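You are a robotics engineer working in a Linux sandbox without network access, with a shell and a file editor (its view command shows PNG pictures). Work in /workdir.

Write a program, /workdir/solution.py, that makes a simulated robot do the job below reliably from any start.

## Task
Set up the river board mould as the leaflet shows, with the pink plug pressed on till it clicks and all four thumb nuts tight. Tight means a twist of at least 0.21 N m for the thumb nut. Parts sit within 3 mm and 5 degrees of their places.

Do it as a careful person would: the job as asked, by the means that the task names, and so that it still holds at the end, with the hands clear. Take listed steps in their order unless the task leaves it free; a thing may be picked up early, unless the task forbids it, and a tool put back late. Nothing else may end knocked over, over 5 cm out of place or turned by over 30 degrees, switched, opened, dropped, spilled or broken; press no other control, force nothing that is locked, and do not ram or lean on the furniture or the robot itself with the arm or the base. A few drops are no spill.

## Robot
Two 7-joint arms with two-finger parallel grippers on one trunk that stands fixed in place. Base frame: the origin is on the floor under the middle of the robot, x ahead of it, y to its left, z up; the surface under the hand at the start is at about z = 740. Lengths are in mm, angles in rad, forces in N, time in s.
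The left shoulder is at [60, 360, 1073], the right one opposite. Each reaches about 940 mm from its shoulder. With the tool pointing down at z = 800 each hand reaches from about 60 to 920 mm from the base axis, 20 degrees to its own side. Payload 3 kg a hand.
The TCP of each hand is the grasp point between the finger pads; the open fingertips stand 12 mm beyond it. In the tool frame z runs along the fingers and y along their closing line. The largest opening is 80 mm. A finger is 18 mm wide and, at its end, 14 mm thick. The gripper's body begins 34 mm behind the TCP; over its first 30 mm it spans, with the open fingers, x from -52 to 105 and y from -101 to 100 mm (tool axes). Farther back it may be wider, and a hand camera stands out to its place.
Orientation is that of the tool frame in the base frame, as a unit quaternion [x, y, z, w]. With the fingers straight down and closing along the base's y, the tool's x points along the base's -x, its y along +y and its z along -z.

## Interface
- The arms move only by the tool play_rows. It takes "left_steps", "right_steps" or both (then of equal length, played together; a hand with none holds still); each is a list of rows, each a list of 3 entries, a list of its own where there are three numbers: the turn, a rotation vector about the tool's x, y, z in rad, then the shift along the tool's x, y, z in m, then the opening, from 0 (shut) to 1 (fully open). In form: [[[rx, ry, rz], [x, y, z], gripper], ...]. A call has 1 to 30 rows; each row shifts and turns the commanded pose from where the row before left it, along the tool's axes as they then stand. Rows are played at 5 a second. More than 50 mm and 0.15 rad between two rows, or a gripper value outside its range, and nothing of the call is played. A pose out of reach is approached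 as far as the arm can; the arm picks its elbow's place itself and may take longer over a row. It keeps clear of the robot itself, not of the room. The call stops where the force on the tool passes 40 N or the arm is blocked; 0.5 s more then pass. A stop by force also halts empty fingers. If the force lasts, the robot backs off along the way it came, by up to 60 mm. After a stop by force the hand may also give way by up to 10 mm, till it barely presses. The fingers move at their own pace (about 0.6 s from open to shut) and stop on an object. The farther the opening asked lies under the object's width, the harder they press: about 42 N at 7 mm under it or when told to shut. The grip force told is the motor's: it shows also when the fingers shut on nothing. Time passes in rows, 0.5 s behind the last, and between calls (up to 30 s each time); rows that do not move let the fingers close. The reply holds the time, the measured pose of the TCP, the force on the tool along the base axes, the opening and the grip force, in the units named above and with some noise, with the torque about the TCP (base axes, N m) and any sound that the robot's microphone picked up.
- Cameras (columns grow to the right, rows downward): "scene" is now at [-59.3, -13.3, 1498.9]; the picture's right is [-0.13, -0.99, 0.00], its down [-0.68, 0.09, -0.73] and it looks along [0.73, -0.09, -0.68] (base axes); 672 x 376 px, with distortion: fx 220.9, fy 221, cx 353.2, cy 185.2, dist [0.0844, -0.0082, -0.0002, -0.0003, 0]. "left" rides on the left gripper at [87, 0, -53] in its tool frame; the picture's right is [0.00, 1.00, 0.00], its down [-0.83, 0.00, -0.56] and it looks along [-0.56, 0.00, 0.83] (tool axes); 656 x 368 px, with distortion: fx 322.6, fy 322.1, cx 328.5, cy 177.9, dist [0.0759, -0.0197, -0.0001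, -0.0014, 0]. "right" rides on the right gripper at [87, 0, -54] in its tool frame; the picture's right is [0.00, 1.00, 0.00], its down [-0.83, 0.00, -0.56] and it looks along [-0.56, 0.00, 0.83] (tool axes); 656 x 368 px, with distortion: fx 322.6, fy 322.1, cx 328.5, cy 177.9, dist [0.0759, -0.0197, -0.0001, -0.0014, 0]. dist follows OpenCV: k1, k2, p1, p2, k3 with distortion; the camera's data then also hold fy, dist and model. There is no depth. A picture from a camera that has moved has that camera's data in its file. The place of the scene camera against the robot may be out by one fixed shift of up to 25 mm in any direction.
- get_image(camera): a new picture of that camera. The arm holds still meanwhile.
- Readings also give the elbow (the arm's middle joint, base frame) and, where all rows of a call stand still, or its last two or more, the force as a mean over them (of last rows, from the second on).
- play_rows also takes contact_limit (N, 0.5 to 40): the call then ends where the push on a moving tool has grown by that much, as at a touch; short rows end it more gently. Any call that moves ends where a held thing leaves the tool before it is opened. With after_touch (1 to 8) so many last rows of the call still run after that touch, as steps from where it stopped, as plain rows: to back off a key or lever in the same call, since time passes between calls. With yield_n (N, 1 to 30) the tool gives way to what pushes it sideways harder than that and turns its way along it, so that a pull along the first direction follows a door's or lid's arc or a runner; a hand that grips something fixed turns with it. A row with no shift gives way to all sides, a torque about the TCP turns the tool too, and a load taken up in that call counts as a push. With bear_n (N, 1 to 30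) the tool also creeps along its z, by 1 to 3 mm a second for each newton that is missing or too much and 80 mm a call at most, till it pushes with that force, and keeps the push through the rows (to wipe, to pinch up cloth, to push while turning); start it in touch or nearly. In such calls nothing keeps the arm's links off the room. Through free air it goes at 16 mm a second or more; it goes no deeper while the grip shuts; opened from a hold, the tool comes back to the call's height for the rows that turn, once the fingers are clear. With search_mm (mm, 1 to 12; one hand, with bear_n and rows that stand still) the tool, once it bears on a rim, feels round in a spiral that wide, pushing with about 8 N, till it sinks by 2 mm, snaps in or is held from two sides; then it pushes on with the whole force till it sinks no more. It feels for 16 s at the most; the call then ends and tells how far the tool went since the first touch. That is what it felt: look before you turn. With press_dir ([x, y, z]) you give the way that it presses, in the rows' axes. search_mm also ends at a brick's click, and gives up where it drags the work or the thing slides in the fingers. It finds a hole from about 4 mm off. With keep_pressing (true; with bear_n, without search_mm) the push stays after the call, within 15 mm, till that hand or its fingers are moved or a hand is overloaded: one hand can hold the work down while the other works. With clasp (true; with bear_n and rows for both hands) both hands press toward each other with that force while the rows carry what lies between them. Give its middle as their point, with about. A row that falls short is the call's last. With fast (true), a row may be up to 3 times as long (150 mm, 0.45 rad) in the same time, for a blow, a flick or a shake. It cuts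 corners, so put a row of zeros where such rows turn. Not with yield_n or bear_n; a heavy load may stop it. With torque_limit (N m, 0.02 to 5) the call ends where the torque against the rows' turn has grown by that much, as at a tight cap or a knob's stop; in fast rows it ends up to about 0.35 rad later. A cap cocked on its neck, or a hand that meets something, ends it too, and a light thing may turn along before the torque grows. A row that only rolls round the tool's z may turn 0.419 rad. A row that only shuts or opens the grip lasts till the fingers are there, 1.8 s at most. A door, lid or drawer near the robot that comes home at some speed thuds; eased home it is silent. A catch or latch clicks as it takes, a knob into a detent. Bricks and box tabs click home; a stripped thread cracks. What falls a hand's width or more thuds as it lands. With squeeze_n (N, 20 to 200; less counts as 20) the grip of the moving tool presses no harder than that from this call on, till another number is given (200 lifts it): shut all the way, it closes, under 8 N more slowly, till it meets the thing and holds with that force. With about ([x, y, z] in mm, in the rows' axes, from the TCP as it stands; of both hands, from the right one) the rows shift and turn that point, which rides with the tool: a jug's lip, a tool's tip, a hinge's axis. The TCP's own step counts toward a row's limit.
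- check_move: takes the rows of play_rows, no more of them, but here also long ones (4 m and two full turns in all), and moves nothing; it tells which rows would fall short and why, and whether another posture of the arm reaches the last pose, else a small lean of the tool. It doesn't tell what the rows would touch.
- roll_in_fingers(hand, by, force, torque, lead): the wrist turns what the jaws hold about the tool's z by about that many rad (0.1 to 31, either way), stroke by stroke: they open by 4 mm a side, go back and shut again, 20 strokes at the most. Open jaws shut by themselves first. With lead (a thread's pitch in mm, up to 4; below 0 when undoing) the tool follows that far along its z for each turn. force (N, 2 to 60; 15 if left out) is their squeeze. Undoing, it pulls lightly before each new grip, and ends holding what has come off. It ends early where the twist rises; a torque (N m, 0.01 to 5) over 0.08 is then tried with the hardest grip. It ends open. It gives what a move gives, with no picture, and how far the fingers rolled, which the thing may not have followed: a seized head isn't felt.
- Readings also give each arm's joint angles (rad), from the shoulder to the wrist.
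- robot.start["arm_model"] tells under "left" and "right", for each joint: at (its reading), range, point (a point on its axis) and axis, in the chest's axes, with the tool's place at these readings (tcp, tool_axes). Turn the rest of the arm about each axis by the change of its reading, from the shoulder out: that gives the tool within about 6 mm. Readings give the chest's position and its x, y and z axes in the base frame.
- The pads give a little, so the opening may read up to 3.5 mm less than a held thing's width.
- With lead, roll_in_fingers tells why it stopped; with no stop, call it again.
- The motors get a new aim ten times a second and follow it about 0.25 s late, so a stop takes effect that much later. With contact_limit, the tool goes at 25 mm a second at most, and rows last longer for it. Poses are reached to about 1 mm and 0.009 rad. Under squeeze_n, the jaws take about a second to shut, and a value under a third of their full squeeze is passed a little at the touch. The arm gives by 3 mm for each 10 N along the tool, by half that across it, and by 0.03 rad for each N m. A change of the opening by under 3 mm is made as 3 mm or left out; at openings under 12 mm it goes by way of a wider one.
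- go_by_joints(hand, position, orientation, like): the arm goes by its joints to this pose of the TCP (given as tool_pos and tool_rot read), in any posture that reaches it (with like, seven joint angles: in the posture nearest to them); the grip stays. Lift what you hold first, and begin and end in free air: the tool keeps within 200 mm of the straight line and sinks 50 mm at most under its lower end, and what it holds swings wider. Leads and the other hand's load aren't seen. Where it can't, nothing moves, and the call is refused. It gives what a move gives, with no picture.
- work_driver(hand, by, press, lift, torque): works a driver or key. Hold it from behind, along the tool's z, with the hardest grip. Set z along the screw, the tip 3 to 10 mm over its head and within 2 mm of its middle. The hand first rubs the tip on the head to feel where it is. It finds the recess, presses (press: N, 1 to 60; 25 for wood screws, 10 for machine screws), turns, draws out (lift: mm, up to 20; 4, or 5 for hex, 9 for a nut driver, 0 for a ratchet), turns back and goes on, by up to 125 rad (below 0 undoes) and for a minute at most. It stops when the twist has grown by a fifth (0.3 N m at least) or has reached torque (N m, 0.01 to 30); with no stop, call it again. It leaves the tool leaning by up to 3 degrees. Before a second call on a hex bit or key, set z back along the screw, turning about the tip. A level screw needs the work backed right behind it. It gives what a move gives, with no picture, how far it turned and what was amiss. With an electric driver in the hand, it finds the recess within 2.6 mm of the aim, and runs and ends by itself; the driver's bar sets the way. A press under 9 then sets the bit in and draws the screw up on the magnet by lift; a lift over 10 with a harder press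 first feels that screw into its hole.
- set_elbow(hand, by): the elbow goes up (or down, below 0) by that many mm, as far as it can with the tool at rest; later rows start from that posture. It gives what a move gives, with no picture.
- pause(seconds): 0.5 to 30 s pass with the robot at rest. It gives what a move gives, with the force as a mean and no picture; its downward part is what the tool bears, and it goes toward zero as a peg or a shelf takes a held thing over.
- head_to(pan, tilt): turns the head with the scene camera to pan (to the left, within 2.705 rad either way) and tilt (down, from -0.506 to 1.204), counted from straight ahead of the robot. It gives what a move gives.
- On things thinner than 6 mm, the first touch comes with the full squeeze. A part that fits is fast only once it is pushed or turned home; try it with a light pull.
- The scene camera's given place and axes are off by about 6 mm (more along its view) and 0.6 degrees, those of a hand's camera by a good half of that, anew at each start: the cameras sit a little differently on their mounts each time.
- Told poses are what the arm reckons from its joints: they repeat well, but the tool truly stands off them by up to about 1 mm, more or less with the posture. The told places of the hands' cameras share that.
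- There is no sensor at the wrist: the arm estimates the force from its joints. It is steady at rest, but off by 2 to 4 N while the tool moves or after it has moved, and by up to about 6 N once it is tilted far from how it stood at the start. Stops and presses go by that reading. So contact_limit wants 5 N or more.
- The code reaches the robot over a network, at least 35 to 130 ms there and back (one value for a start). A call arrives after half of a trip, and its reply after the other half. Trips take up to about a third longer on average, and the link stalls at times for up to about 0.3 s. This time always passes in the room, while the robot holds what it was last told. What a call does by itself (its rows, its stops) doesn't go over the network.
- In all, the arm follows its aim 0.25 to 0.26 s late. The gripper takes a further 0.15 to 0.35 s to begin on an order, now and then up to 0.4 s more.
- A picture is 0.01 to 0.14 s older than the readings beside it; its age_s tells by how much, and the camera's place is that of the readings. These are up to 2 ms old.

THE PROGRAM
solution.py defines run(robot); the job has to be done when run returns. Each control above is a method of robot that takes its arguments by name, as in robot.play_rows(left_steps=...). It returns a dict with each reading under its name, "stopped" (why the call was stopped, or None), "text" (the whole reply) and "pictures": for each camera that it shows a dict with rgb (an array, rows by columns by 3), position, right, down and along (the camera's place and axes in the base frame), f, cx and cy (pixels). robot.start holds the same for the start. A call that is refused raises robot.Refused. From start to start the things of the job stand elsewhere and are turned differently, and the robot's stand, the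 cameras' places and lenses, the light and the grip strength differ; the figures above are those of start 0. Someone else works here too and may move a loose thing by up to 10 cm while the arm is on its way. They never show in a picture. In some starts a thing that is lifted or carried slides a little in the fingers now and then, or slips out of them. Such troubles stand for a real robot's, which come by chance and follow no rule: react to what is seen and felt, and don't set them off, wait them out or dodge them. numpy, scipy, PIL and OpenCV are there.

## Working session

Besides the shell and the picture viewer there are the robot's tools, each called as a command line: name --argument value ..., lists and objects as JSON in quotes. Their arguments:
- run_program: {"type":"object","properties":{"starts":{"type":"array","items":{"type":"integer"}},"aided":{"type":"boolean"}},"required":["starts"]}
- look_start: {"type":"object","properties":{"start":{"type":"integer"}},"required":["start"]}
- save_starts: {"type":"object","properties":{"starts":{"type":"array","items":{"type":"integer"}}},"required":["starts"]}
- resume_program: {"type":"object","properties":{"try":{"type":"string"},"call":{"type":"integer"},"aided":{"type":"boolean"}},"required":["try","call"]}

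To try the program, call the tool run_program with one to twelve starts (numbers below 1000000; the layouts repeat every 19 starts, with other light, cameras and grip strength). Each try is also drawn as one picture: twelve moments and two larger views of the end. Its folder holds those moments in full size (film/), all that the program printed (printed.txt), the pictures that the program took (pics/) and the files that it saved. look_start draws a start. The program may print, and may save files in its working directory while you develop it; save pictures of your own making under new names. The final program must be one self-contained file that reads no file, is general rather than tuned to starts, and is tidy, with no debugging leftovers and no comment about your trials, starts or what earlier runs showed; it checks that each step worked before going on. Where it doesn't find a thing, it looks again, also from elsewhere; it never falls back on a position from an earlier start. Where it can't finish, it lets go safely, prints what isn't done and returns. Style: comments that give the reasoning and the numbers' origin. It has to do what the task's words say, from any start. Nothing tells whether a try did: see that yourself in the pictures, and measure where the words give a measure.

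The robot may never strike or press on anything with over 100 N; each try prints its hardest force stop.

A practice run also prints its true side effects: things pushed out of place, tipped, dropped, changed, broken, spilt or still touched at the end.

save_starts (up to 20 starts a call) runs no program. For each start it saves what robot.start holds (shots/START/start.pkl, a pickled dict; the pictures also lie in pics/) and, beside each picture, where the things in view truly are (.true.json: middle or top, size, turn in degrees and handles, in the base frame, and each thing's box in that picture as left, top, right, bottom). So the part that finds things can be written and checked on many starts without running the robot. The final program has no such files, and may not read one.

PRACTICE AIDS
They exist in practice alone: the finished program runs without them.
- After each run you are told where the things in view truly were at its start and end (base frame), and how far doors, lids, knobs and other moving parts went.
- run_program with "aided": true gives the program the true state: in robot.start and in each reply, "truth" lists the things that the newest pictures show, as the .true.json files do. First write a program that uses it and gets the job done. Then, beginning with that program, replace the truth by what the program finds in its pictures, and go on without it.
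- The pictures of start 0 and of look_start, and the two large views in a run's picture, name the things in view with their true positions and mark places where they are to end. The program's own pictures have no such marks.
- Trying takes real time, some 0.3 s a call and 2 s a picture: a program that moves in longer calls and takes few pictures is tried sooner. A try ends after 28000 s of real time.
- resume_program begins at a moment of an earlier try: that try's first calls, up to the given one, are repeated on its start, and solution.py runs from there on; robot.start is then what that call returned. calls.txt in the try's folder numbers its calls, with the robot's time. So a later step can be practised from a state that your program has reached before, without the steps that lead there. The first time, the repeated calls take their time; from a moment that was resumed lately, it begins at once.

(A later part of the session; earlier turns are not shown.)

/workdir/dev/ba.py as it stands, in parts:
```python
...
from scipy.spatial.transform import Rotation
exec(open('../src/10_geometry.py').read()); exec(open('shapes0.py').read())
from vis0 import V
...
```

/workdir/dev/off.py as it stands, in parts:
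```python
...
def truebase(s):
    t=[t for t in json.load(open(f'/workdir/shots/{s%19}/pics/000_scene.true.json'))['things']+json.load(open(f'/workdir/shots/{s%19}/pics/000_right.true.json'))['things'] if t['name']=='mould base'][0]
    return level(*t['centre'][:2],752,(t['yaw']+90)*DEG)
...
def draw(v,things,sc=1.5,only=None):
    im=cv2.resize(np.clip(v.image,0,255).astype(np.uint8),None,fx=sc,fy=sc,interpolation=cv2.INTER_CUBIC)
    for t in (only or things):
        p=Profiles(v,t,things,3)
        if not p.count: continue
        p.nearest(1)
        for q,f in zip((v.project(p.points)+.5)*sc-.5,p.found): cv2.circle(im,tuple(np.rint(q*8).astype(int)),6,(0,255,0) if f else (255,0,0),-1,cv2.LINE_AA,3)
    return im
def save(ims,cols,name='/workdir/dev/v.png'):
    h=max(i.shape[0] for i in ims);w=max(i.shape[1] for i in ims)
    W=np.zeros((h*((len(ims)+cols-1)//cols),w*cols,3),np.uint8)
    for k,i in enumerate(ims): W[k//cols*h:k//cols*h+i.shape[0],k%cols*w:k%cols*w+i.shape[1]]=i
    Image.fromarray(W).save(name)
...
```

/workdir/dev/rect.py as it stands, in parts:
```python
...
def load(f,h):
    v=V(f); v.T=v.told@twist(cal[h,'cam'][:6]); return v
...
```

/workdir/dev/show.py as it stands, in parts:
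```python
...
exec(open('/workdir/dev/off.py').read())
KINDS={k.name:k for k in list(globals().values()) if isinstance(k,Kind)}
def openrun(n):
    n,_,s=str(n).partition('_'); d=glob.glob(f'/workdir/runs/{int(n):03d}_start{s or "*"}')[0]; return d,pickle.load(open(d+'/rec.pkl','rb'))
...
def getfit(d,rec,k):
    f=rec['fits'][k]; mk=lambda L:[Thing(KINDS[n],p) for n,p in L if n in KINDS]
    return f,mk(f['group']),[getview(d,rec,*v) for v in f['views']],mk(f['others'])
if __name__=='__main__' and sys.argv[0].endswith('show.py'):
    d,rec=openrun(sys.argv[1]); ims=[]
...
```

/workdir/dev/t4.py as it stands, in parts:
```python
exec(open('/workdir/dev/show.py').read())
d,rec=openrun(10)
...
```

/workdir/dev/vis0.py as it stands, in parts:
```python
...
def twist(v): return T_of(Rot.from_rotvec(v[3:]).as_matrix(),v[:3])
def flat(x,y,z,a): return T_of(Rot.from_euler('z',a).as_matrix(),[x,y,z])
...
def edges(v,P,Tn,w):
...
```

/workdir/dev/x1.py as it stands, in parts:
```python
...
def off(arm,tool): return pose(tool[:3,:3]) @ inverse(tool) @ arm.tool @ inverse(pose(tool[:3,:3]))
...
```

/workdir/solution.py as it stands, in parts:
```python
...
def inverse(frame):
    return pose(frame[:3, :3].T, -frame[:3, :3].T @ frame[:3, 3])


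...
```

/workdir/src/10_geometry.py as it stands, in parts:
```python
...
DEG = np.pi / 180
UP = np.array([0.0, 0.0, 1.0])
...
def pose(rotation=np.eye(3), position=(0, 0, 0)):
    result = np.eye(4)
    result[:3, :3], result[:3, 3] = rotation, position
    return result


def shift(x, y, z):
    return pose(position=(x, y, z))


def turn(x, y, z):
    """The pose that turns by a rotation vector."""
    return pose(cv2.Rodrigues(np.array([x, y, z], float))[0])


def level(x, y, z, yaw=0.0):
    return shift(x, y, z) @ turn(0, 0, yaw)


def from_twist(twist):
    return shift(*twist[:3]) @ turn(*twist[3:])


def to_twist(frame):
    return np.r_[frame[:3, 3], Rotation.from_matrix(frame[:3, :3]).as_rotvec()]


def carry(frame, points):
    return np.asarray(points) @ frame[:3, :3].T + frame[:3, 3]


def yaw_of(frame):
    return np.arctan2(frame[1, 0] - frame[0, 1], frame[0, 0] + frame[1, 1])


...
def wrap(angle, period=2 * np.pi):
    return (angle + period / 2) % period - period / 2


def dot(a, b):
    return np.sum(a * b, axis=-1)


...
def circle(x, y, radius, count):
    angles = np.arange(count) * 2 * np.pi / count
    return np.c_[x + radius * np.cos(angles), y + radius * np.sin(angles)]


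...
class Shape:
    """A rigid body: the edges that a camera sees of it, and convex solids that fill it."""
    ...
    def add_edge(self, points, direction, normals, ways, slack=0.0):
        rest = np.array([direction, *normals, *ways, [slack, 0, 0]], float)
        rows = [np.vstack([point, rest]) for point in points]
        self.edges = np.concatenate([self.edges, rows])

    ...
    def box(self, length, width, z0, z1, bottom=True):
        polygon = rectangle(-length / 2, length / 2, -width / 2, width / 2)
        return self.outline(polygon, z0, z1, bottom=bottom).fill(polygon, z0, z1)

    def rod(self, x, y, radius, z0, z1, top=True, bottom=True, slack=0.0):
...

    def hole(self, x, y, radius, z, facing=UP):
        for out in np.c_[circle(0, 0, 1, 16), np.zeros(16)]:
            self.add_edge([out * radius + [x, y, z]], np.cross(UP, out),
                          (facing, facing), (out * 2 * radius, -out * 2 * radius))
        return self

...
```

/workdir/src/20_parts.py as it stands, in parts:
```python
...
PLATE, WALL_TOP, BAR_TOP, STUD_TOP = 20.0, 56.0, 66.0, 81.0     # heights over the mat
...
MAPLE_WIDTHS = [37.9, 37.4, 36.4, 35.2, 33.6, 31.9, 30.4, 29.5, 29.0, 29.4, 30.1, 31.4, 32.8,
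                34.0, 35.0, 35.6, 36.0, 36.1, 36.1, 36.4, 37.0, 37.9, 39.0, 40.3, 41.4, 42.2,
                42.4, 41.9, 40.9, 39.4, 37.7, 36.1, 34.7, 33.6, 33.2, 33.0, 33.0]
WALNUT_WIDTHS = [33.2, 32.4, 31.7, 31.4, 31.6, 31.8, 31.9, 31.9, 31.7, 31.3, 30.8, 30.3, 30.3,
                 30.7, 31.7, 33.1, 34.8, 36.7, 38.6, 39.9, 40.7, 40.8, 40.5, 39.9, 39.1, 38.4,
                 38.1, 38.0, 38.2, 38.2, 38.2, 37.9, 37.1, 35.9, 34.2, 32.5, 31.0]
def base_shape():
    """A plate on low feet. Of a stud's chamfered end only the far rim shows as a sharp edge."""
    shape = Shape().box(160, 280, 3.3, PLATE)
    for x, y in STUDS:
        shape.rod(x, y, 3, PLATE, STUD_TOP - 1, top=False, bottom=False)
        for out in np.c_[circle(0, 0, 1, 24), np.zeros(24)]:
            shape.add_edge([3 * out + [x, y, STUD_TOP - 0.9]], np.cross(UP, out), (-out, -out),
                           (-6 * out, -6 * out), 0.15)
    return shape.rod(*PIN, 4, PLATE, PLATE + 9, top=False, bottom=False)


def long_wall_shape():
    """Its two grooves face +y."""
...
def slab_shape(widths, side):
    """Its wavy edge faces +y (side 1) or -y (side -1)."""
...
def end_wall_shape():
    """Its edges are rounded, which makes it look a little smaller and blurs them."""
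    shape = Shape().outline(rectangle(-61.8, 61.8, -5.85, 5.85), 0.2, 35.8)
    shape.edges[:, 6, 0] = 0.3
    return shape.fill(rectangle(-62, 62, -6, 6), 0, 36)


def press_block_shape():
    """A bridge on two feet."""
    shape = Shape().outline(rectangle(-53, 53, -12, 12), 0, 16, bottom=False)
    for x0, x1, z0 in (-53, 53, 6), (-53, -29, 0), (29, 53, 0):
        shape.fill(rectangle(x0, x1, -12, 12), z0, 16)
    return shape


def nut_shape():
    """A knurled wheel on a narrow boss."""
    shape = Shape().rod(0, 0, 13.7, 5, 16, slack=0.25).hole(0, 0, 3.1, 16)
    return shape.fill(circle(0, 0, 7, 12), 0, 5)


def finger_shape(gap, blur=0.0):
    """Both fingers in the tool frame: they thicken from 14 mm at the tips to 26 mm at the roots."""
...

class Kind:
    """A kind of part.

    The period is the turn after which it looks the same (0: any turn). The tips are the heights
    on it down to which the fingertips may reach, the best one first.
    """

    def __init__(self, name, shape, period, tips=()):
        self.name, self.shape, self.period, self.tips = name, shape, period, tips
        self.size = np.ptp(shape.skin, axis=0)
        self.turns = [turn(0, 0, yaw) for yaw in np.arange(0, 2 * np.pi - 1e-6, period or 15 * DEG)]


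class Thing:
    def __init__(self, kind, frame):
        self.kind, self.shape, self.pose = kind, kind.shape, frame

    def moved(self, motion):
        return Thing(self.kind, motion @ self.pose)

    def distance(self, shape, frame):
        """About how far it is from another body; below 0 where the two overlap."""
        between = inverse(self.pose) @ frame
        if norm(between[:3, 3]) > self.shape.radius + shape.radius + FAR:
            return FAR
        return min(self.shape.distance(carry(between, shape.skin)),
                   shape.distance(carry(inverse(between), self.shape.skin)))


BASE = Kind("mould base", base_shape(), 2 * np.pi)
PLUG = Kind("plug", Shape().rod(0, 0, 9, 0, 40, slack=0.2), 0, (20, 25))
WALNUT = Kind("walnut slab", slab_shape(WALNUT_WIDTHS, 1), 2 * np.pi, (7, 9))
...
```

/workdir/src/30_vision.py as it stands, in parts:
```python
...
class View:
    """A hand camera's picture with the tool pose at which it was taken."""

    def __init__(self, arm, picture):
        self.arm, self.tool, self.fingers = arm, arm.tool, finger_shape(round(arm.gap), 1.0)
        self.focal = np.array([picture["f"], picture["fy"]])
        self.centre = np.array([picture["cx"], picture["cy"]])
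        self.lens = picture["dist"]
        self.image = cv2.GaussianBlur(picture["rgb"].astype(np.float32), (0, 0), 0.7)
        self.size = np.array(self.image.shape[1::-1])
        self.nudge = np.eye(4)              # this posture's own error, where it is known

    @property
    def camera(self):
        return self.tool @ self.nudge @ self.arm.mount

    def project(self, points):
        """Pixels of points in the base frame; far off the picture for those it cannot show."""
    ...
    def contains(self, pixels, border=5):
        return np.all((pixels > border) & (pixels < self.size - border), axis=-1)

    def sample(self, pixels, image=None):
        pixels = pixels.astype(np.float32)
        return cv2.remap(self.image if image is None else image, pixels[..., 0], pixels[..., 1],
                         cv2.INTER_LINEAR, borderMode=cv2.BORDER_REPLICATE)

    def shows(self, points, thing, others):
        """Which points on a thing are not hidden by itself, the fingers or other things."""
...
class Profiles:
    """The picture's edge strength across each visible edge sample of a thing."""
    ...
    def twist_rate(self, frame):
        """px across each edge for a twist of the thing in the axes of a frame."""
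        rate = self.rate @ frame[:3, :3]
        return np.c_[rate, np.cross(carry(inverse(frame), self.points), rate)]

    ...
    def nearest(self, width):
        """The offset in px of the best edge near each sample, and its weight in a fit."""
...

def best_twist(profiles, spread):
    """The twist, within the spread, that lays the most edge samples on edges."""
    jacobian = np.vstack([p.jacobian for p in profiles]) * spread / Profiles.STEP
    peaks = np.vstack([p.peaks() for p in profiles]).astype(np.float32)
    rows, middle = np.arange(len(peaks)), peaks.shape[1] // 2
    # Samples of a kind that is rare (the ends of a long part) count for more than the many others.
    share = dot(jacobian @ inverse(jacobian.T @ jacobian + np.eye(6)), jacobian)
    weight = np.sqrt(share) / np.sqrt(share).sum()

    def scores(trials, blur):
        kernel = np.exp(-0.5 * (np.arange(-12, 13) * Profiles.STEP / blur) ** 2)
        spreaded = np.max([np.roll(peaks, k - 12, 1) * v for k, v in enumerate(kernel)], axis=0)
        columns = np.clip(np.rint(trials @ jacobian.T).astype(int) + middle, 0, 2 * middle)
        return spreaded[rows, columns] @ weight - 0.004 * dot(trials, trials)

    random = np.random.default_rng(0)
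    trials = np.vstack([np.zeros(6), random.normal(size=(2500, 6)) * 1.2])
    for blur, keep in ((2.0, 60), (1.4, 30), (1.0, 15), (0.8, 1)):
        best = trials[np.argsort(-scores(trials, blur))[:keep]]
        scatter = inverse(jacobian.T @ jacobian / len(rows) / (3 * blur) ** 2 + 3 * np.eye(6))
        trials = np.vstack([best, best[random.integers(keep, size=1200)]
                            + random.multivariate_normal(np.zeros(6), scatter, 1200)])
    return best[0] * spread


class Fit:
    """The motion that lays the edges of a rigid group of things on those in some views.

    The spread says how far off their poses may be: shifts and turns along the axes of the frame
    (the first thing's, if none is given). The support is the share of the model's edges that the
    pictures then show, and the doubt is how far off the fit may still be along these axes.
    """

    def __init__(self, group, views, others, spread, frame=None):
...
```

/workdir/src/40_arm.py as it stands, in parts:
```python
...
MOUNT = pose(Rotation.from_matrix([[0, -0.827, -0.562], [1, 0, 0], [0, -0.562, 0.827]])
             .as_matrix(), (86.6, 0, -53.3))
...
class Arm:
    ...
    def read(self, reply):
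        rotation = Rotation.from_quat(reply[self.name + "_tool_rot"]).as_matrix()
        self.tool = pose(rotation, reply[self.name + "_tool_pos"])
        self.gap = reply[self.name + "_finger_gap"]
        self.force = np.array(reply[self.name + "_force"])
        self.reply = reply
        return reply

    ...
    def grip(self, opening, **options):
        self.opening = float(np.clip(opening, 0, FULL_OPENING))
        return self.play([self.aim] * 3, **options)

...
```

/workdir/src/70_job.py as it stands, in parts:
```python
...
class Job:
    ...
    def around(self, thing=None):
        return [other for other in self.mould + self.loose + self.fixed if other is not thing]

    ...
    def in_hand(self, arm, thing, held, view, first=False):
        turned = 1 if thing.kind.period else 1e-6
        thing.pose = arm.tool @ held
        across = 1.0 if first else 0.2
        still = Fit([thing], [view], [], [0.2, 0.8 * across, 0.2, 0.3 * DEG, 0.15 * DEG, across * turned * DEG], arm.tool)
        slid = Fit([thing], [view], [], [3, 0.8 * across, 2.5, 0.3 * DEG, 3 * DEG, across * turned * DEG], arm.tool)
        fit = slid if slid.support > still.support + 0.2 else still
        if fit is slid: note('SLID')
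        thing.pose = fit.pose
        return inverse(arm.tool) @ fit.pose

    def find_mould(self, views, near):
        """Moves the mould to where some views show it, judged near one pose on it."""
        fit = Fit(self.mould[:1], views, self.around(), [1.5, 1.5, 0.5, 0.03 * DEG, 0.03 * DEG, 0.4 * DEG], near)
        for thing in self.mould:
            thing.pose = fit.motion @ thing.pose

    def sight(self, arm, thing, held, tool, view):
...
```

View /workdir/dev/v.png

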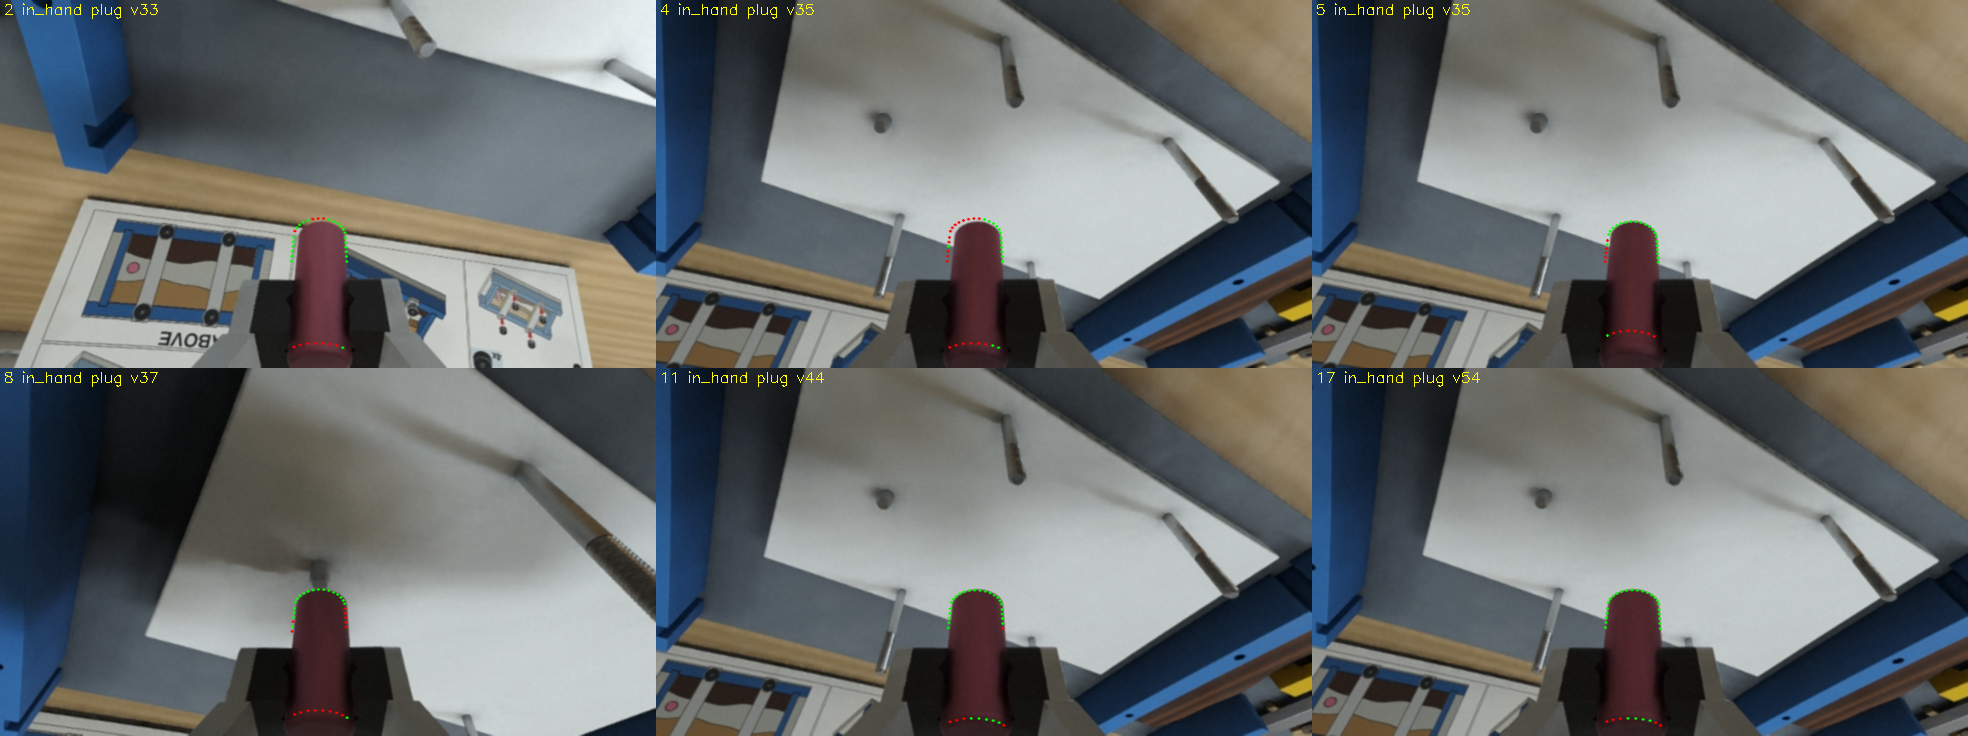

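```bash
cd /workdir && cat > dev/z.py <<'P'
# usage: z.py cols scale half RUN:fit ...  zoomed crops round the fitted thing (raw | overlay)
import sys
exec(open('/workdir/dev/show.py').read().split("if __name__")[0])
cols,sc,half=int(sys.argv[1]),float(sys.argv[2]),int(sys.argv[3]); ims=[]
for a in sys.argv[4:]:
    r,k=a.split(':'); d,rec=openrun(r)
    f,g,vs,o=getfit(d,rec,int(k)); g=[t.moved(f['motion']) for t in g]
    v=vs[-1]; c=v.project(carry(g[0].pose,[0,0,g[0].kind.size[2]/2]))
    c=np.clip(c,half,v.size-half).astype(int)
    im=draw(v,g+o,sc,g); x0,y0=((c-half)*sc).astype(int); n=int(2*half*sc)
    im=im[y0:y0+n,x0:x0+n].copy(); cv2.putText(im,a,(3,14),0,.5,(255,255,0)); ims.append(im)
save(ims,cols)
P
python3 dev/z.py 4 2.6 85 11_1:1 11_1:2 11_1:23 11_4:1 11_4:2 11_15:1 11_15:2 11_15:7; grep -h "gap" runs/011_start{4,15}/log.txt | awk '$1>=30 && $1<=44' | cut -c1-150; python3 -c "
import json;print([t for t in json.load(open('shots/1/pics/000_scene.true.json'))['things'] if 'plug' in t['name']])"
```

```text
30 play {right: 10, contact_limit: 10} t 65.1 [ 864.3 -230.9  782.7] F [ 0.8 -0.6  0.5] gap 27.9 0.1  
31 play {right: 3} t 66.7 [ 864.2 -230.9  782.6] F [ 0. -1.  1.] gap 15.4 36.7  
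32 play {right: 11} t 69.5 [ 863.9 -231.   886.6] F [ 0.4 -1.  -2.3] gap 15.4 37.1  
34 play {right: 8} t 72.0 [ 685.9 -217.2  886.6] F [-0.6  0.5  0.6] gap 15.4 36.9  
36 play {right: 6} t 74.1 [ 733.1 -255.3  821.4] F [ 0.4  0.6 -0.2] gap 16.7 37.1  
38 play {right: 3} t 75.9 [ 733.1 -255.3  816.6] F [ 1.3  0.  -1. ] gap 16.9 37.3  
39 play {right: 3} t 77.1 [ 734.  -256.6  815. ] F [ 1.3 -0.5  0.4] gap 16.9 37.1  
40 play {right: 3} t 78.3 [ 733.2 -256.5  815.9] F [ 0.7  0.3 -1.7] gap 16.9 37.1  
41 play {right: 9, contact_limit: 8} t 80.3 [ 732.8 -256.9  812.4] F [ 0.2 -0.6 -1.1] gap 16.9 36.8 stopped in row 7 (right hand): TOUCH 
42 play {right: 6} t 82.2 [ 685.7 -217.8  885.8] F [-0.5 -2.4 -0.8] gap 16.9 36.9  
44 play {right: 6} t 84.4 [ 733.  -255.8  821. ] F [-0.3  0.3  0.5] gap 16.9 36.6  
30 play {right: 10, contact_limit: 10} t 64.9 [ 870.4 -217.3  783.2] F [-0.1  0.3 -0.8] gap 27.7 0.0  
31 play {right: 3} t 66.5 [ 870.4 -217.2  783.2] F [-0.2  0.6 -0.7] gap 15.6 31.2  
32 play {right: 11} t 69.2 [ 870.3 -216.7  886.4] F [-0.2  2.4  0.9] gap 15.6 31.0  
34 play {right: 7} t 71.4 [ 715.8 -194.5  886.4] F [-0.3  2.4 -0.3] gap 15.6 30.7  
36 play {right: 6} t 73.5 [ 740.7 -238.3  822.2] F [-1.1  2.8  3. ] gap 17.2 30.7  
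38 play {right: 3} t 75.1 [ 740.7 -238.6  817.1] F [-1.3  1.6  3.2] gap 17.2 31.3  
39 play {right: 3} t 76.2 [ 739.6 -237.2  816.1] F [-0.4  2.   1.6] gap 17.2 31.6  
40 play {right: 3} t 77.4 [ 740.6 -238.5  816.1] F [-1.3  1.6  1.5] gap 17.2 30.6  
41 play {right: 3} t 78.6 [ 739.5 -238.4  817.1] F [-0.3  1.7  0.7] gap 17.2 31.2  
42 play {right: 9, contact_limit: 8} t 81.1 [ 740.3 -237.9  804.7] F [-0.5  2.1  2.5] gap 17.2 30.7 stopped in row 9 (right hand): TOUCH 
43 play {right: 4, contact_limit: 10} t 82.5 [ 740.8 -237.8  804.7] F [-1.7  2.2  8.6] gap 17.2 31.0  
44 play {right: 13, contact_limit: 28} t 85.6 [ 740.5 -237.4  803.5] F [-9.   2.4 26.3] gap 17.2 30.6  heard: snap
[]
```

View /workdir/dev/v.png

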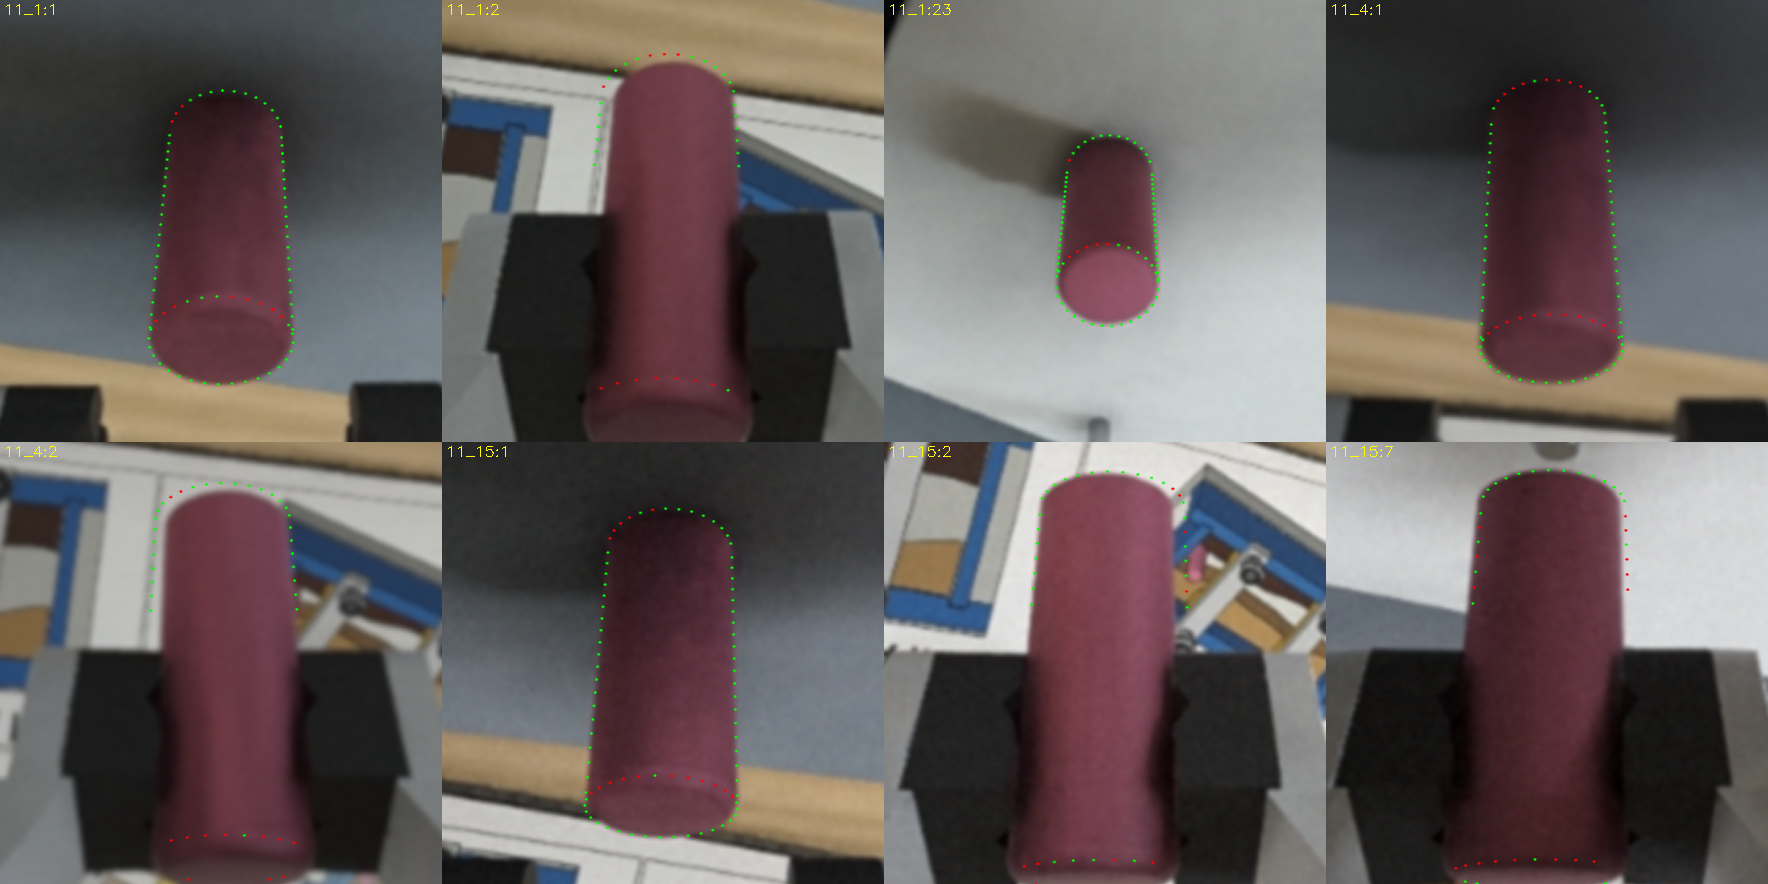

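```bash
cd /workdir && python3 - <<'P'
s=open('src/30_vision.py').read()
i=s.index('class Fit:')
s=s[:i]+'''def adjust(twists, spreads, terms):
    """One least-squares step for some twists, each expected to lie within its spread.

    A term holds the numbers of the twists that it depends on, the px across some edges for these
    twists, and the edges' offsets and weights. Gives the new twists and their doubts.
    """
    scale = spreads.ravel()
    matrix, vector = np.eye(scale.size), -twists.ravel() / scale
    for numbers, jacobian, offset, weight in terms:
        index = np.add.outer(6 * np.array(numbers), np.arange(6)).ravel()
        jacobian = jacobian * scale[index]
        matrix[np.ix_(index, index)] += jacobian.T * weight @ jacobian
        vector[index] += jacobian.T @ (weight * offset)
    covariance = inverse(matrix)
    return (twists + spreads * (covariance @ vector).reshape(-1, 6),
            spreads * np.sqrt(np.diag(covariance)).reshape(-1, 6))


class Fit:
    """The motion that lays the edges of a group of things on those in some views.

    The spread says how far off the group may be: shifts and turns along the axes of the frame
    (the first thing's, if none is given). The other things have a little play against the first.
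    The support is the share of the models' edges that the pictures then show.
    """

    PLAY = 0.3

    def __init__(self, group, views, others, spread, frame=None):
        frame = group[0].pose if frame is None else frame
        others = [other for other in others if other not in group]
        spreads = np.array([spread] + [
            np.array([1, 1, 0.5, 1e-3, 1e-3, 2 / thing.kind.size[0] if thing.kind.period else 1e-6])
            * self.PLAY * (1e-3 if thing is group[0] else 1) for thing in group])
        twists, doubts = np.zeros_like(spreads), spreads
        self.support, self.count = 0.0, 0

        def place():
            self.twist, self.doubt = twists[0], doubts[0]
            self.motion = frame @ from_twist(self.twist) @ inverse(frame)
            self.poses = [self.motion @ thing.pose @ from_twist(own)
                          for thing, own in zip(group, twists[1:])]
            self.pose = self.poses[0]

        def measure(reach):
            place()
            trial = [Thing(thing.kind, where) for thing, where in zip(group, self.poses)]
            profiles = [(number, Profiles(view, thing, trial + others, reach))
                        for view in views for number, thing in enumerate(trial, 1)]
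            return [(number, p, p.twist_rate(self.motion @ frame))
                    for number, p in profiles if p.count]

        seen = measure(1)
        if seen:
            jacobian = np.vstack([rate for _, _, rate in seen])
            wander = norm(jacobian * spread, axis=1).max()
            peaks = np.vstack([p.peaks() for _, p, _ in measure(min(3 * wander + 6, 60))])
            twists[0] = best_twist(jacobian, peaks, spreads[0])
        for width in (2.0, 1.5, 1.2, 1.0):
            seen = measure(3)
            if not seen:
                break
            twists, doubts = adjust(twists, spreads, [
                ((0, number), np.c_[rate, p.jacobian], *p.nearest(width)) for number, p, rate in seen])
            found = np.hstack([p.found for _, p, _ in seen])
            sharp = np.hstack([1 / (1 + 2 * p.slack) for _, p, _ in seen])
            self.support, self.count = found @ sharp / sharp.sum(), len(found)
        place()


def calibrate(views, things, widths):
    """Finds how the cameras sit on the hands, together with the poses of things that lie flat.

    From differently turned views the things agree only if the mounts are right. Each view may be
    off by the arm's own error in that posture; the things share one error in height.
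    """
    arms = list(dict.fromkeys(view.arm for view in views))
    blocks = arms + views + things + ["height"]
    spreads = np.array([[4, 4, 4, DEG, DEG, DEG]] * len(arms)
                       + [[0.4, 0.4, 0.4, 0.08 * DEG, 0.08 * DEG, 0.08 * DEG]] * len(views)
                       + [[10, 10, 0.1, 1e-4, 1e-4, 5 * DEG]] * len(things)
                       + [[1e-3, 1e-3, 10, 1e-5, 1e-5, 1e-5]])
    twists = np.zeros((len(blocks), 6))
    twists[:len(arms + views)] = ([to_twist(inverse(MOUNT) @ arm.mount) for arm in arms]
                                  + [to_twist(view.nudge) for view in views])
    first = [thing.pose for thing in things]
    for width in widths:
        terms = []
        for view, thing in itertools.product(views, things):
            guess = thing.pose
            if width > 3:                   # far off as yet: let this view find the thing by itself
                thing.pose = Fit([thing], [view], things, [5, 5, 4, 1e-3, 1e-3, DEG]).pose
            p = Profiles(view, thing, things, 3)
            if p.count:
                offset, weight = p.nearest(min(width, 2))
                offset += dot(p.rate, p.points - carry(guess, p.local))
                terms.append(([blocks.index(block) for block in (view.arm, view, thing, "height")],
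                              np.c_[-p.twist_rate(view.camera), -p.twist_rate(view.tool),
                                    p.jacobian, p.twist_rate(np.eye(4))], offset, weight))
            thing.pose = guess
        twists, _ = adjust(twists, spreads, terms)
        for arm in arms:
            arm.mount = MOUNT @ from_twist(twists[blocks.index(arm)])
        for view in views:
            view.nudge = from_twist(twists[blocks.index(view)])
        for thing, frame in zip(things, first):
            thing.pose = shift(0, 0, twists[-1, 2]) @ frame @ from_twist(twists[blocks.index(thing)])
'''
s=s.replace('''def best_twist(profiles, spread):
    """The twist, within the spread, that lays the most edge samples on edges."""
    jacobian = np.vstack([p.jacobian for p in profiles]) * spread / Profiles.STEP
    peaks = np.vstack([p.peaks() for p in profiles]).astype(np.float32)
''','''def best_twist(jacobian, peaks, spread):
    """The twist, within the spread, that lays the most edge samples on their profiles' peaks."""
    every = 1 + len(peaks) // 600
    jacobian, peaks = jacobian[::every] * spread / Profiles.STEP, peaks[::every].astype(np.float32)
''')
open('src/30_vision.py','w').write(s)
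s=open('src/20_parts.py').read()
s=s.replace('''def nut_shape():''','''def plug_shape(squeezed):
    """Its top is rounded, so only the far rim shows. It is rubber, and narrower in a grip."""
    shape = Shape().rod(0, 0, 8.6 if squeezed else 9, 0, 39.6, top=False, slack=0.5 if squeezed else 0.2)
    return shape.far_rim(0, 0, 8.9, 39.6, 0.2)


def nut_shape():''')
s=s.replace('''        for out in np.c_[circle(0, 0, 1, 24), np.zeros(24)]:
            shape.add_edge([3 * out + [x, y, STUD_TOP - 0.9]], np.cross(UP, out), (-out, -out),
                           (-6 * out, -6 * out), 0.15)
''','''        shape.far_rim(x, y, 3, STUD_TOP - 0.9, 0.15)
''')
s=s.replace('PLUG = Kind("plug", Shape().rod(0, 0, 9, 0, 40, slack=0.2), 0, (20, 25))','PLUG = Kind("plug", plug_shape(False), 0, (20, 25))\nSQUEEZED_PLUG = Kind("plug", plug_shape(True), 0)')
open('src/20_parts.py','w').write(s)
s=open('src/10_geometry.py').read()
s=s.replace('''    def hole(self, x, y, radius, z, facing=UP):''','''    def far_rim(self, x, y, radius, z, slack):
        """Of the end of a rod that is rounded or chamfered only the far side shows as an edge."""
        for out in np.c_[circle(0, 0, 1, 24), np.zeros(24)]:
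            self.add_edge([out * radius + [x, y, z]], np.cross(UP, out), (-out, -out),
                          (-2 * radius * out, -2 * radius * out), slack)
        return self

    def hole(self, x, y, radius, z, facing=UP):''')
open('src/10_geometry.py','w').write(s)
s=open('src/70_job.py').read()
s=s.replace('''        thing.pose = arm.tool @ held
        across''','''        thing.pose = arm.tool @ held
        model = Thing(SQUEEZED_PLUG, thing.pose) if thing.kind is PLUG else thing
        across''').replace("still = Fit([thing]","still = Fit([model]").replace("slid = Fit([thing]","slid = Fit([model]")
s=s.replace('''        fit = Fit(self.mould[:1], views, self.around(), [1.5, 1.5, 0.5, 0.03 * DEG, 0.03 * DEG, 0.4 * DEG], near)
        for thing in self.mould:
            thing.pose = fit.motion @ thing.pose
''','''        near = level(*near[:3, 3])
        fit = Fit(self.mould, views, self.around(), [1.5, 1.5, 0.5, 0.03 * DEG, 0.03 * DEG, 0.4 * DEG], near)
        motion = near @ level(*fit.twist[:2], 0, fit.twist[5]) @ inverse(near)
        for thing in self.mould:
            thing.pose = motion @ thing.pose
        return fit
''')
open('src/70_job.py','w').write(s)
s=open('dev/show.py').read()
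s=s.replace("KINDS={k.name:k for k in list(globals().values()) if isinstance(k,Kind)}","KINDS={k.name:k for k in list(globals().values())[::-1] if isinstance(k,Kind)}")
open('dev/show.py','w').write(s)
P
cat > dev/t5.py <<'P'
exec(open('/workdir/dev/show.py').read().split("if __name__")[0])
K=np.array([1,1,1,DEG,DEG,DEG])
for r in ('11_1','11_4','11_15'):
    d,rec=openrun(r)
    for k,f in enumerate(rec['fits']):
        if f['by']=='in_hand' and f['group'][0][0]=='plug' and k<9:
            f,g,vs,o=getfit(d,rec,k); g=[Thing(SQUEEZED_PLUG,g[0].pose)]
            F=Fit(g,vs,o,f['spread'],f['frame']); print(r,k,'%.2f'%F.support,F.count,F.twist/K,(inverse(vs[0].tool)@F.pose)[:3,3])
    for k in (42,54,57,58,66,69):
        f,g,vs,o=getfit(d,rec,k)
        if f['by']!='find_mould': continue
        m=g+[t for t in o if norm(t.pose[:2,3]-g[0].pose[:2,3])<125 and t.pose[2,3]>g[0].pose[2,3]+15 and t.pose[2,3]<g[0].pose[2,3]+22]
        t=time.time(); F=Fit(m,vs,o,f['spread'],f['frame']); t=time.time()-t; G=Fit(g,vs,o,f['spread'],f['frame'])
        print(r,k,len(m),'%.2f'%F.support,F.count,F.twist/K,G.twist/K,'%.1fs'%t)
P
python3 dev/t5.py
```

```text
11_1 2 1.00 25 [-0.02 -0.07 -0.01  0.01 -0.   -0.  ] [ 3.16 -0.42 32.26]
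11_1 3 1.00 24 [-1.33  0.25  0.51 -0.02 -0.91  0.  ] [ 1.33 -0.09 32.83]
11_1 4 0.60 25 [-0.02  0.01 -0.02 -0.02 -0.    0.  ] [ 3.14 -0.73 32.26]
11_1 5 0.96 23 [-0.65  0.04 -0.45 -0.07 -0.24  0.  ] [ 2.38 -0.67 31.84]
11_1 7 0.76 25 [-0.02  0.04 -0.01 -0.06 -0.    0.  ] [ 3.12 -0.79 32.26]
11_1 8 0.78 23 [-0.97  0.04  0.2  -0.07 -0.5   0.  ] [ 1.89 -0.77 32.5 ]
11_1 42 3 0.90 262 [-0.    0.3  -0.03 -0.   -0.    0.  ] [-0.    0.3  -0.03 -0.   -0.    0.  ] 0.1s
11_1 54 4 0.92 563 [ 0.25 -0.53 -0.39 -0.01 -0.01  0.07] [ 0.22 -0.52 -0.41 -0.01 -0.    0.06] 0.2s
11_1 57 4 0.84 1009 [-0.23  0.19  0.61  0.01  0.01 -0.02] [-0.42  0.2   0.52  0.02  0.   -0.08] 0.3s
11_1 58 5 0.97 651 [ 0.57 -0.13 -0.04 -0.03 -0.01  0.1 ] [ 0.48 -0.14 -0.12 -0.01 -0.01  0.06] 0.2s
11_1 66 5 0.90 498 [-0.12  0.08  0.32  0.02 -0.   -0.  ] [-0.23  0.   -0.01  0.   -0.   -0.08] 0.2s
11_1 69 5 0.84 1076 [ 0.16  0.12  0.37  0.01 -0.03  0.07] [-0.01 -0.05 -0.2  -0.   -0.   -0.02] 0.4s
11_4 2 0.82 31 [ 0.01  0.59  0.02 -0.03 -0.    0.  ] [ 8.59  0.11 30.91]
11_4 3 0.82 31 [-1.79  0.53  1.14 -0.03 -1.03  0.  ] [ 6.24  0.05 32.19]
11_4 4 1.00 26 [ 0.02  0.02  0.02 -0.03  0.    0.  ] [ 7.56 -0.51 30.38]
11_4 5 0.96 32 [-1.62  0.04  3.05 -0.06 -0.68  0.  ] [ 5.56 -0.47 33.49]
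11_4 7 0.91 27 [ 0.04  0.04  0.03 -0.06  0.01  0.  ] [ 7.56 -0.53 30.36]
11_4 8 0.95 27 [ 0.55  0.06 -0.08 -0.09  0.23  0.  ] [ 8.2  -0.49 30.22]
11_15 2 0.95 31 [-0.04 -0.03 -0.01  0.   -0.01 -0.  ] [10.63  0.12 30.15]
11_15 3 0.96 33 [-1.25 -0.21  1.42  0.01 -0.63 -0.  ] [ 9.1  -0.06 31.69]
11_15 4 0.61 31 [ 0.01 -0.03  0.01  0.04  0.   -0.  ] [10.59  0.64 30.04]
11_15 5 0.75 33 [-0.77 -0.04  1.14  0.05  0.54 -0.  ] [10.09  0.63 31.07]
11_15 7 0.79 32 [ 0.01 -0.04  0.02  0.05  0.   -0.  ] [10.53  0.65 29.99]
11_15 8 1.00 32 [ 0.98 -0.06 -1.26  0.09  0.23 -0.  ] [11.62  0.61 28.66]
11_15 42 4 0.93 504 [-0.17  0.33 -0.32 -0.01 -0.   -0.17] [-0.25  0.31 -0.31 -0.   -0.   -0.19] 0.2s
11_15 54 5 0.94 518 [-0.04  0.09  0.03  0.02  0.01 -0.07] [-0.02  0.04 -0.14  0.01  0.   -0.07] 0.3s
11_15 57 5 0.81 1026 [ 0.02  0.02 -0.12  0.01 -0.01  0.04] [ 0.06  0.03 -0.09  0.   -0.    0.07] 0.4s
11_15 58 6 0.97 749 [ 0.73 -0.3   0.    0.01  0.   -0.07] [-0.   -0.33 -0.36  0.01 -0.   -0.02] 0.3s
11_15 66 6 0.99 984 [ 0.1  -0.1   0.27 -0.01 -0.01  0.05] [ 0.09 -0.07  0.21 -0.01 -0.    0.06] 0.3s
11_15 69 6 0.89 1553 [ 0.39 -0.06  0.22 -0.03 -0.01  0.12] [ 0.03  0.37 -0.19 -0.02 -0.   -0.02] 0.6s
```

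```bash
cd /workdir && python3 - <<'P'
s=open('src/10_geometry.py').read()
s=s.replace('''    def hole(self, x, y, radius, z, facing=UP):
        for out in np.c_[circle(0, 0, 1, 16), np.zeros(16)]:
            self.add_edge([out * radius + [x, y, z]], np.cross(UP, out),
                          (facing, facing), (out * 2 * radius, -out * 2 * radius))
''','''    def hole(self, x, y, radius, z):
        for out in np.c_[circle(0, 0, 1, 16), np.zeros(16)]:
            self.add_edge([out * radius + [x, y, z]], np.cross(out, UP), (UP, UP),
                          (2 * radius * out, -2 * radius * out))
''')
open('src/10_geometry.py','w').write(s)
s=open('src/20_parts.py').read()
i=s.index('class Kind:'); j=s.index('class Thing:')
s=s[:i]+'''class Kind:
    """A kind of part.

    The period is the turn after which it looks the same (0: any turn). The hue is log(red / green)
    and log(blue / green) in pictures. The tips are the heights on it down to which the fingertips
    may reach, the best one first.
    """

    def __init__(self, name, shape, period, hue=(0, 0), tips=()):
        self.name, self.shape, self.period, self.hue, self.tips = name, shape, period, hue, tips
        self.size = np.ptp(shape.skin, axis=0)
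        self.turns = [turn(0, 0, yaw) for yaw in np.arange(0, 2 * np.pi - 1e-6, period or 15 * DEG)]


'''+s[j:]
i=s.index('BASE = Kind(')
s=s[:i]+'''GREY, BLUE = (0.0, -0.03), (-0.56, 0.37)
BASE = Kind("mould base", base_shape(), 2 * np.pi, GREY)
PLUG = Kind("plug", plug_shape(False), 0, (0.4, 0.15), (20, 25))
SQUEEZED_PLUG = Kind("plug", plug_shape(True), 0)
WALNUT = Kind("walnut slab", slab_shape(WALNUT_WIDTHS, 1), 2 * np.pi, (0.27, -0.17), (7, 9))
MAPLE = Kind("maple slab", slab_shape(MAPLE_WIDTHS, -1), 2 * np.pi, (0.18, -0.34), (7, 9))
LONG_WALL = Kind("long wall", long_wall_shape(), 2 * np.pi, BLUE, (23, 25.5))
END_WALL = Kind("end wall", end_wall_shape(), np.pi, BLUE, (23, 25.5))
BLOCK = Kind("press block", press_block_shape(), np.pi, (0.2, -1.4), (4, 6))
BAR = Kind("clamp bar", Shape().box(164, 24, 0, 10).hole(-67, 0, 4, 10).hole(67, 0, 4, 10),
           np.pi, GREY, (2, 4))
WASHER = Kind("washer", Shape().rod(0, 0, 9, 0, 3).hole(0, 0, 3.3, 3), 0, GREY, (-3, 0.4))
NUT = Kind("thumb nut", nut_shape(), 0, GREY, (4, 6))
STICK = Kind("stick", Shape().box(36, 8, 0, 8), np.pi)
'''
open('src/20_parts.py','w').write(s)
s=open('src/30_vision.py').read()
s=s.replace('''    """A hand camera's picture with the tool pose at which it was taken."""

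    def __init__(self, arm, picture):
        self.arm, self.tool, self.fingers = arm, arm.tool, finger_shape(round(arm.gap), 1.0)
''','''    """A picture with the pose at which it was taken: the tool's, or else the head camera's."""

    def __init__(self, arm, picture):
        self.arm = arm
        if arm:
            self.tool, self.fingers = arm.tool, finger_shape(round(arm.gap), 1.0)
        else:
            axes = [picture[axis] for axis in ("right", "down", "along")]
            self.tool = pose(np.transpose(axes), picture["position"])
''').replace("return self.tool @ self.nudge @ self.arm.mount","return self.tool @ self.nudge @ self.arm.mount if self.arm else self.tool")
open('src/30_vision.py','w').write(s)
P
cat > src/35_search.py <<'P'
# ---------------------------------------------------------------- finding
# The pictures are laid onto the level plane of a part's top. Only what truly lies in that plane
# falls on the same spot in all of them, and there the top's outline and hue are looked for.

def plan_view(views, plane, xs, ys, hue):
    """For each cell of a plane: its edge's doubled angle as a vector, and how near its hue is."""
    points = carry(plane, np.stack([*np.meshgrid(xs, ys), np.zeros((len(ys), len(xs)))], axis=-1))
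    total, seen = np.zeros((len(ys), len(xs), 3), np.float32), 0
    for view in views:
        pixels = view.project(points)
        colours = np.log(view.sample(pixels) + 5)
        dy, dx = np.gradient(colours, axis=(0, 1))
        edge = np.dstack([dot(dx, dx) - dot(dy, dy), 2 * dot(dx, dy)])
        edge /= norm(edge, axis=2, keepdims=True) + 0.07 ** 2     # a step of 7 % counts half
        miss = (colours[..., ::2] - colours[..., 1:2] - hue) / (0.12 + 0.25 * np.abs(hue))
        inside = view.contains(pixels)[..., None]
        total += inside * np.dstack([edge, np.exp(-0.5 * dot(miss, miss))])
        seen += inside
    return total / (seen + 0.3)


def candidates(kind, views, ground, half_size, cell, count):
    """The likeliest poses of a part that lies on a level ground, with their scores up to 1."""
    edges = kind.shape.edges
    edges = edges[(abs(edges[:, 1, 2]) < 0.1) & (edges[:, 2, 2] > -0.5)]
    top = np.median(edges[:, 0, 2])
    edges = edges[abs(edges[:, 0, 2] - top) < 1]
    xs, ys = (np.arange(-half, half, cell) for half in half_size)
    plan = plan_view(views, ground @ shift(0, 0, top), xs, ys, kind.hue).astype(np.float32)
    radius = norm(edges[:, 0, :2], axis=1).max()
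    reach = int(radius / cell) + 2
    plan = np.pad(plan, ((reach, reach), (reach, reach), (0, 0)))
    yaws = np.arange(0, kind.period or 1e-6, 2 * cell / radius)
    best, best_yaw = np.zeros((2, len(ys), len(xs)), np.float32)
    for yaw in yaws:
        points, out = (carry(turn(0, 0, yaw), v) for v in (edges[:, 0], np.cross(edges[:, 1], UP)))
        template = np.zeros((2 * reach + 1, 2 * reach + 1, 3), np.float32)
        for channel, where, value in ((0, points, out[:, 0] ** 2 - out[:, 1] ** 2),
                                      (1, points, 2 * out[:, 0] * out[:, 1]),
                                      (2, points - 1.5 * cell * out, 1)):
            column, row = np.rint(where[:, :2].T / cell).astype(int) + reach
            np.add.at(template[..., channel], (row, column), value / len(edges) / 2)
        score = cv2.matchTemplate(plan, template, cv2.TM_CCORR)
        best_yaw[score > best] = yaw
        best = np.maximum(best, score)
    rows, columns = np.nonzero((best > 0) & (best == cv2.dilate(best, np.ones((7, 7)))))
    found = [(best[i, j], ground @ level(xs[j], ys[i], 0, best_yaw[i, j]))
             for i, j in zip(rows, columns)]
    return sorted(found, key=lambda candidate: -candidate[0])[:count]
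P
cat > dev/t6.py <<'P'
exec(open('/workdir/dev/off.py').read())
for s in range(19):
    st=pickle.load(open(f'shots/{s}/start.pkl','rb')); v=View(None,st['pictures']['scene']); t=time.time()
    c=candidates(BASE,[v],shift(600,0,740),(450,650),4,3); B=truebase(s)
    print(s,['%.2f'%a for a,_ in c],(inverse(B)@c[0][1])[:3,3],round(wrap(yaw_of(inverse(B)@c[0][1]),np.pi)/DEG,1),(inverse(B)@c[1][1])[:2,3],'%.1f'%(time.time()-t))
P
python3 dev/t6.py
```

```text
0 ['0.67', '0.51', '0.50'] [ -9.31  -8.68 -12.  ] 0.8 [-12.33  19.44] 2.4
1 ['0.69', '0.59', '0.57'] [ -0.42   5.99 -12.  ] -1.8 [ 1.62 34.2 ] 2.3
2 ['0.72', '0.56', '0.56'] [ -4.86  -8.09 -12.  ] 0.8 [ -4.44 -32.08] 2.4
3 ['0.68', '0.55', '0.54'] [ 21.92   2.15 -12.  ] 0.1 [20.66 26.12] 2.4
4 ['0.70', '0.54', '0.54'] [ 19.43 -16.69 -12.  ] 0.8 [20.69 19.29] 2.3
5 ['0.72', '0.60', '0.60'] [ 12.34  -9.58 -12.  ] 2.0 [ 13.32 -37.56] 2.3
6 ['0.69', '0.58', '0.58'] [ 26.44 -12.08 -12.  ] -0.9 [29.32 20.04] 2.4
7 ['0.73', '0.58', '0.57'] [  8.  -4. -12.] -0.2 [ 8. 28.] 2.4
8 ['0.72', '0.58', '0.57'] [  5.77 -13.1  -12.  ] -1.1 [ 6.26 14.89] 2.4
9 ['0.73', '0.58', '0.57'] [ -1.  -2. -12.] -0.2 [ 3. 22.] 2.4
10 ['0.71', '0.59', '0.58'] [ -1.72  -8.06 -12.  ] -0.9 [ -0.74 -36.05] 2.3
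11 ['0.74', '0.60', '0.60'] [  8.72  18.65 -12.  ] 1.0 [ 6.77 46.59] 2.4
12 ['0.72', '0.60', '0.60'] [  2.9  -21.18 -12.  ] -0.2 [4.36 6.78] 2.3
13 ['0.72', '0.58', '0.58'] [  9.17  -9.84 -12.  ] 0.8 [ 8.61 22.15] 2.1
14 ['0.70', '0.57', '0.55'] [ 37.52  14.32 -12.  ] -0.9 [36.41 46.3 ] 2.0
15 ['0.68', '0.57', '0.55'] [ -7.   5. -12.] -0.1 [-7. 37.] 2.0
16 ['0.68', '0.57', '0.56'] [ 39.68   7.09 -12.  ] 0.1 [38.01 39.04] 2.1
17 ['0.72', '0.59', '0.57'] [  6.26  14.89 -12.  ] 1.8 [ 6.82 46.89] 1.9
18 ['0.73', '0.59', '0.59'] [  4.   1. -12.] 0.0 [ 4. 33.] 2.0
```

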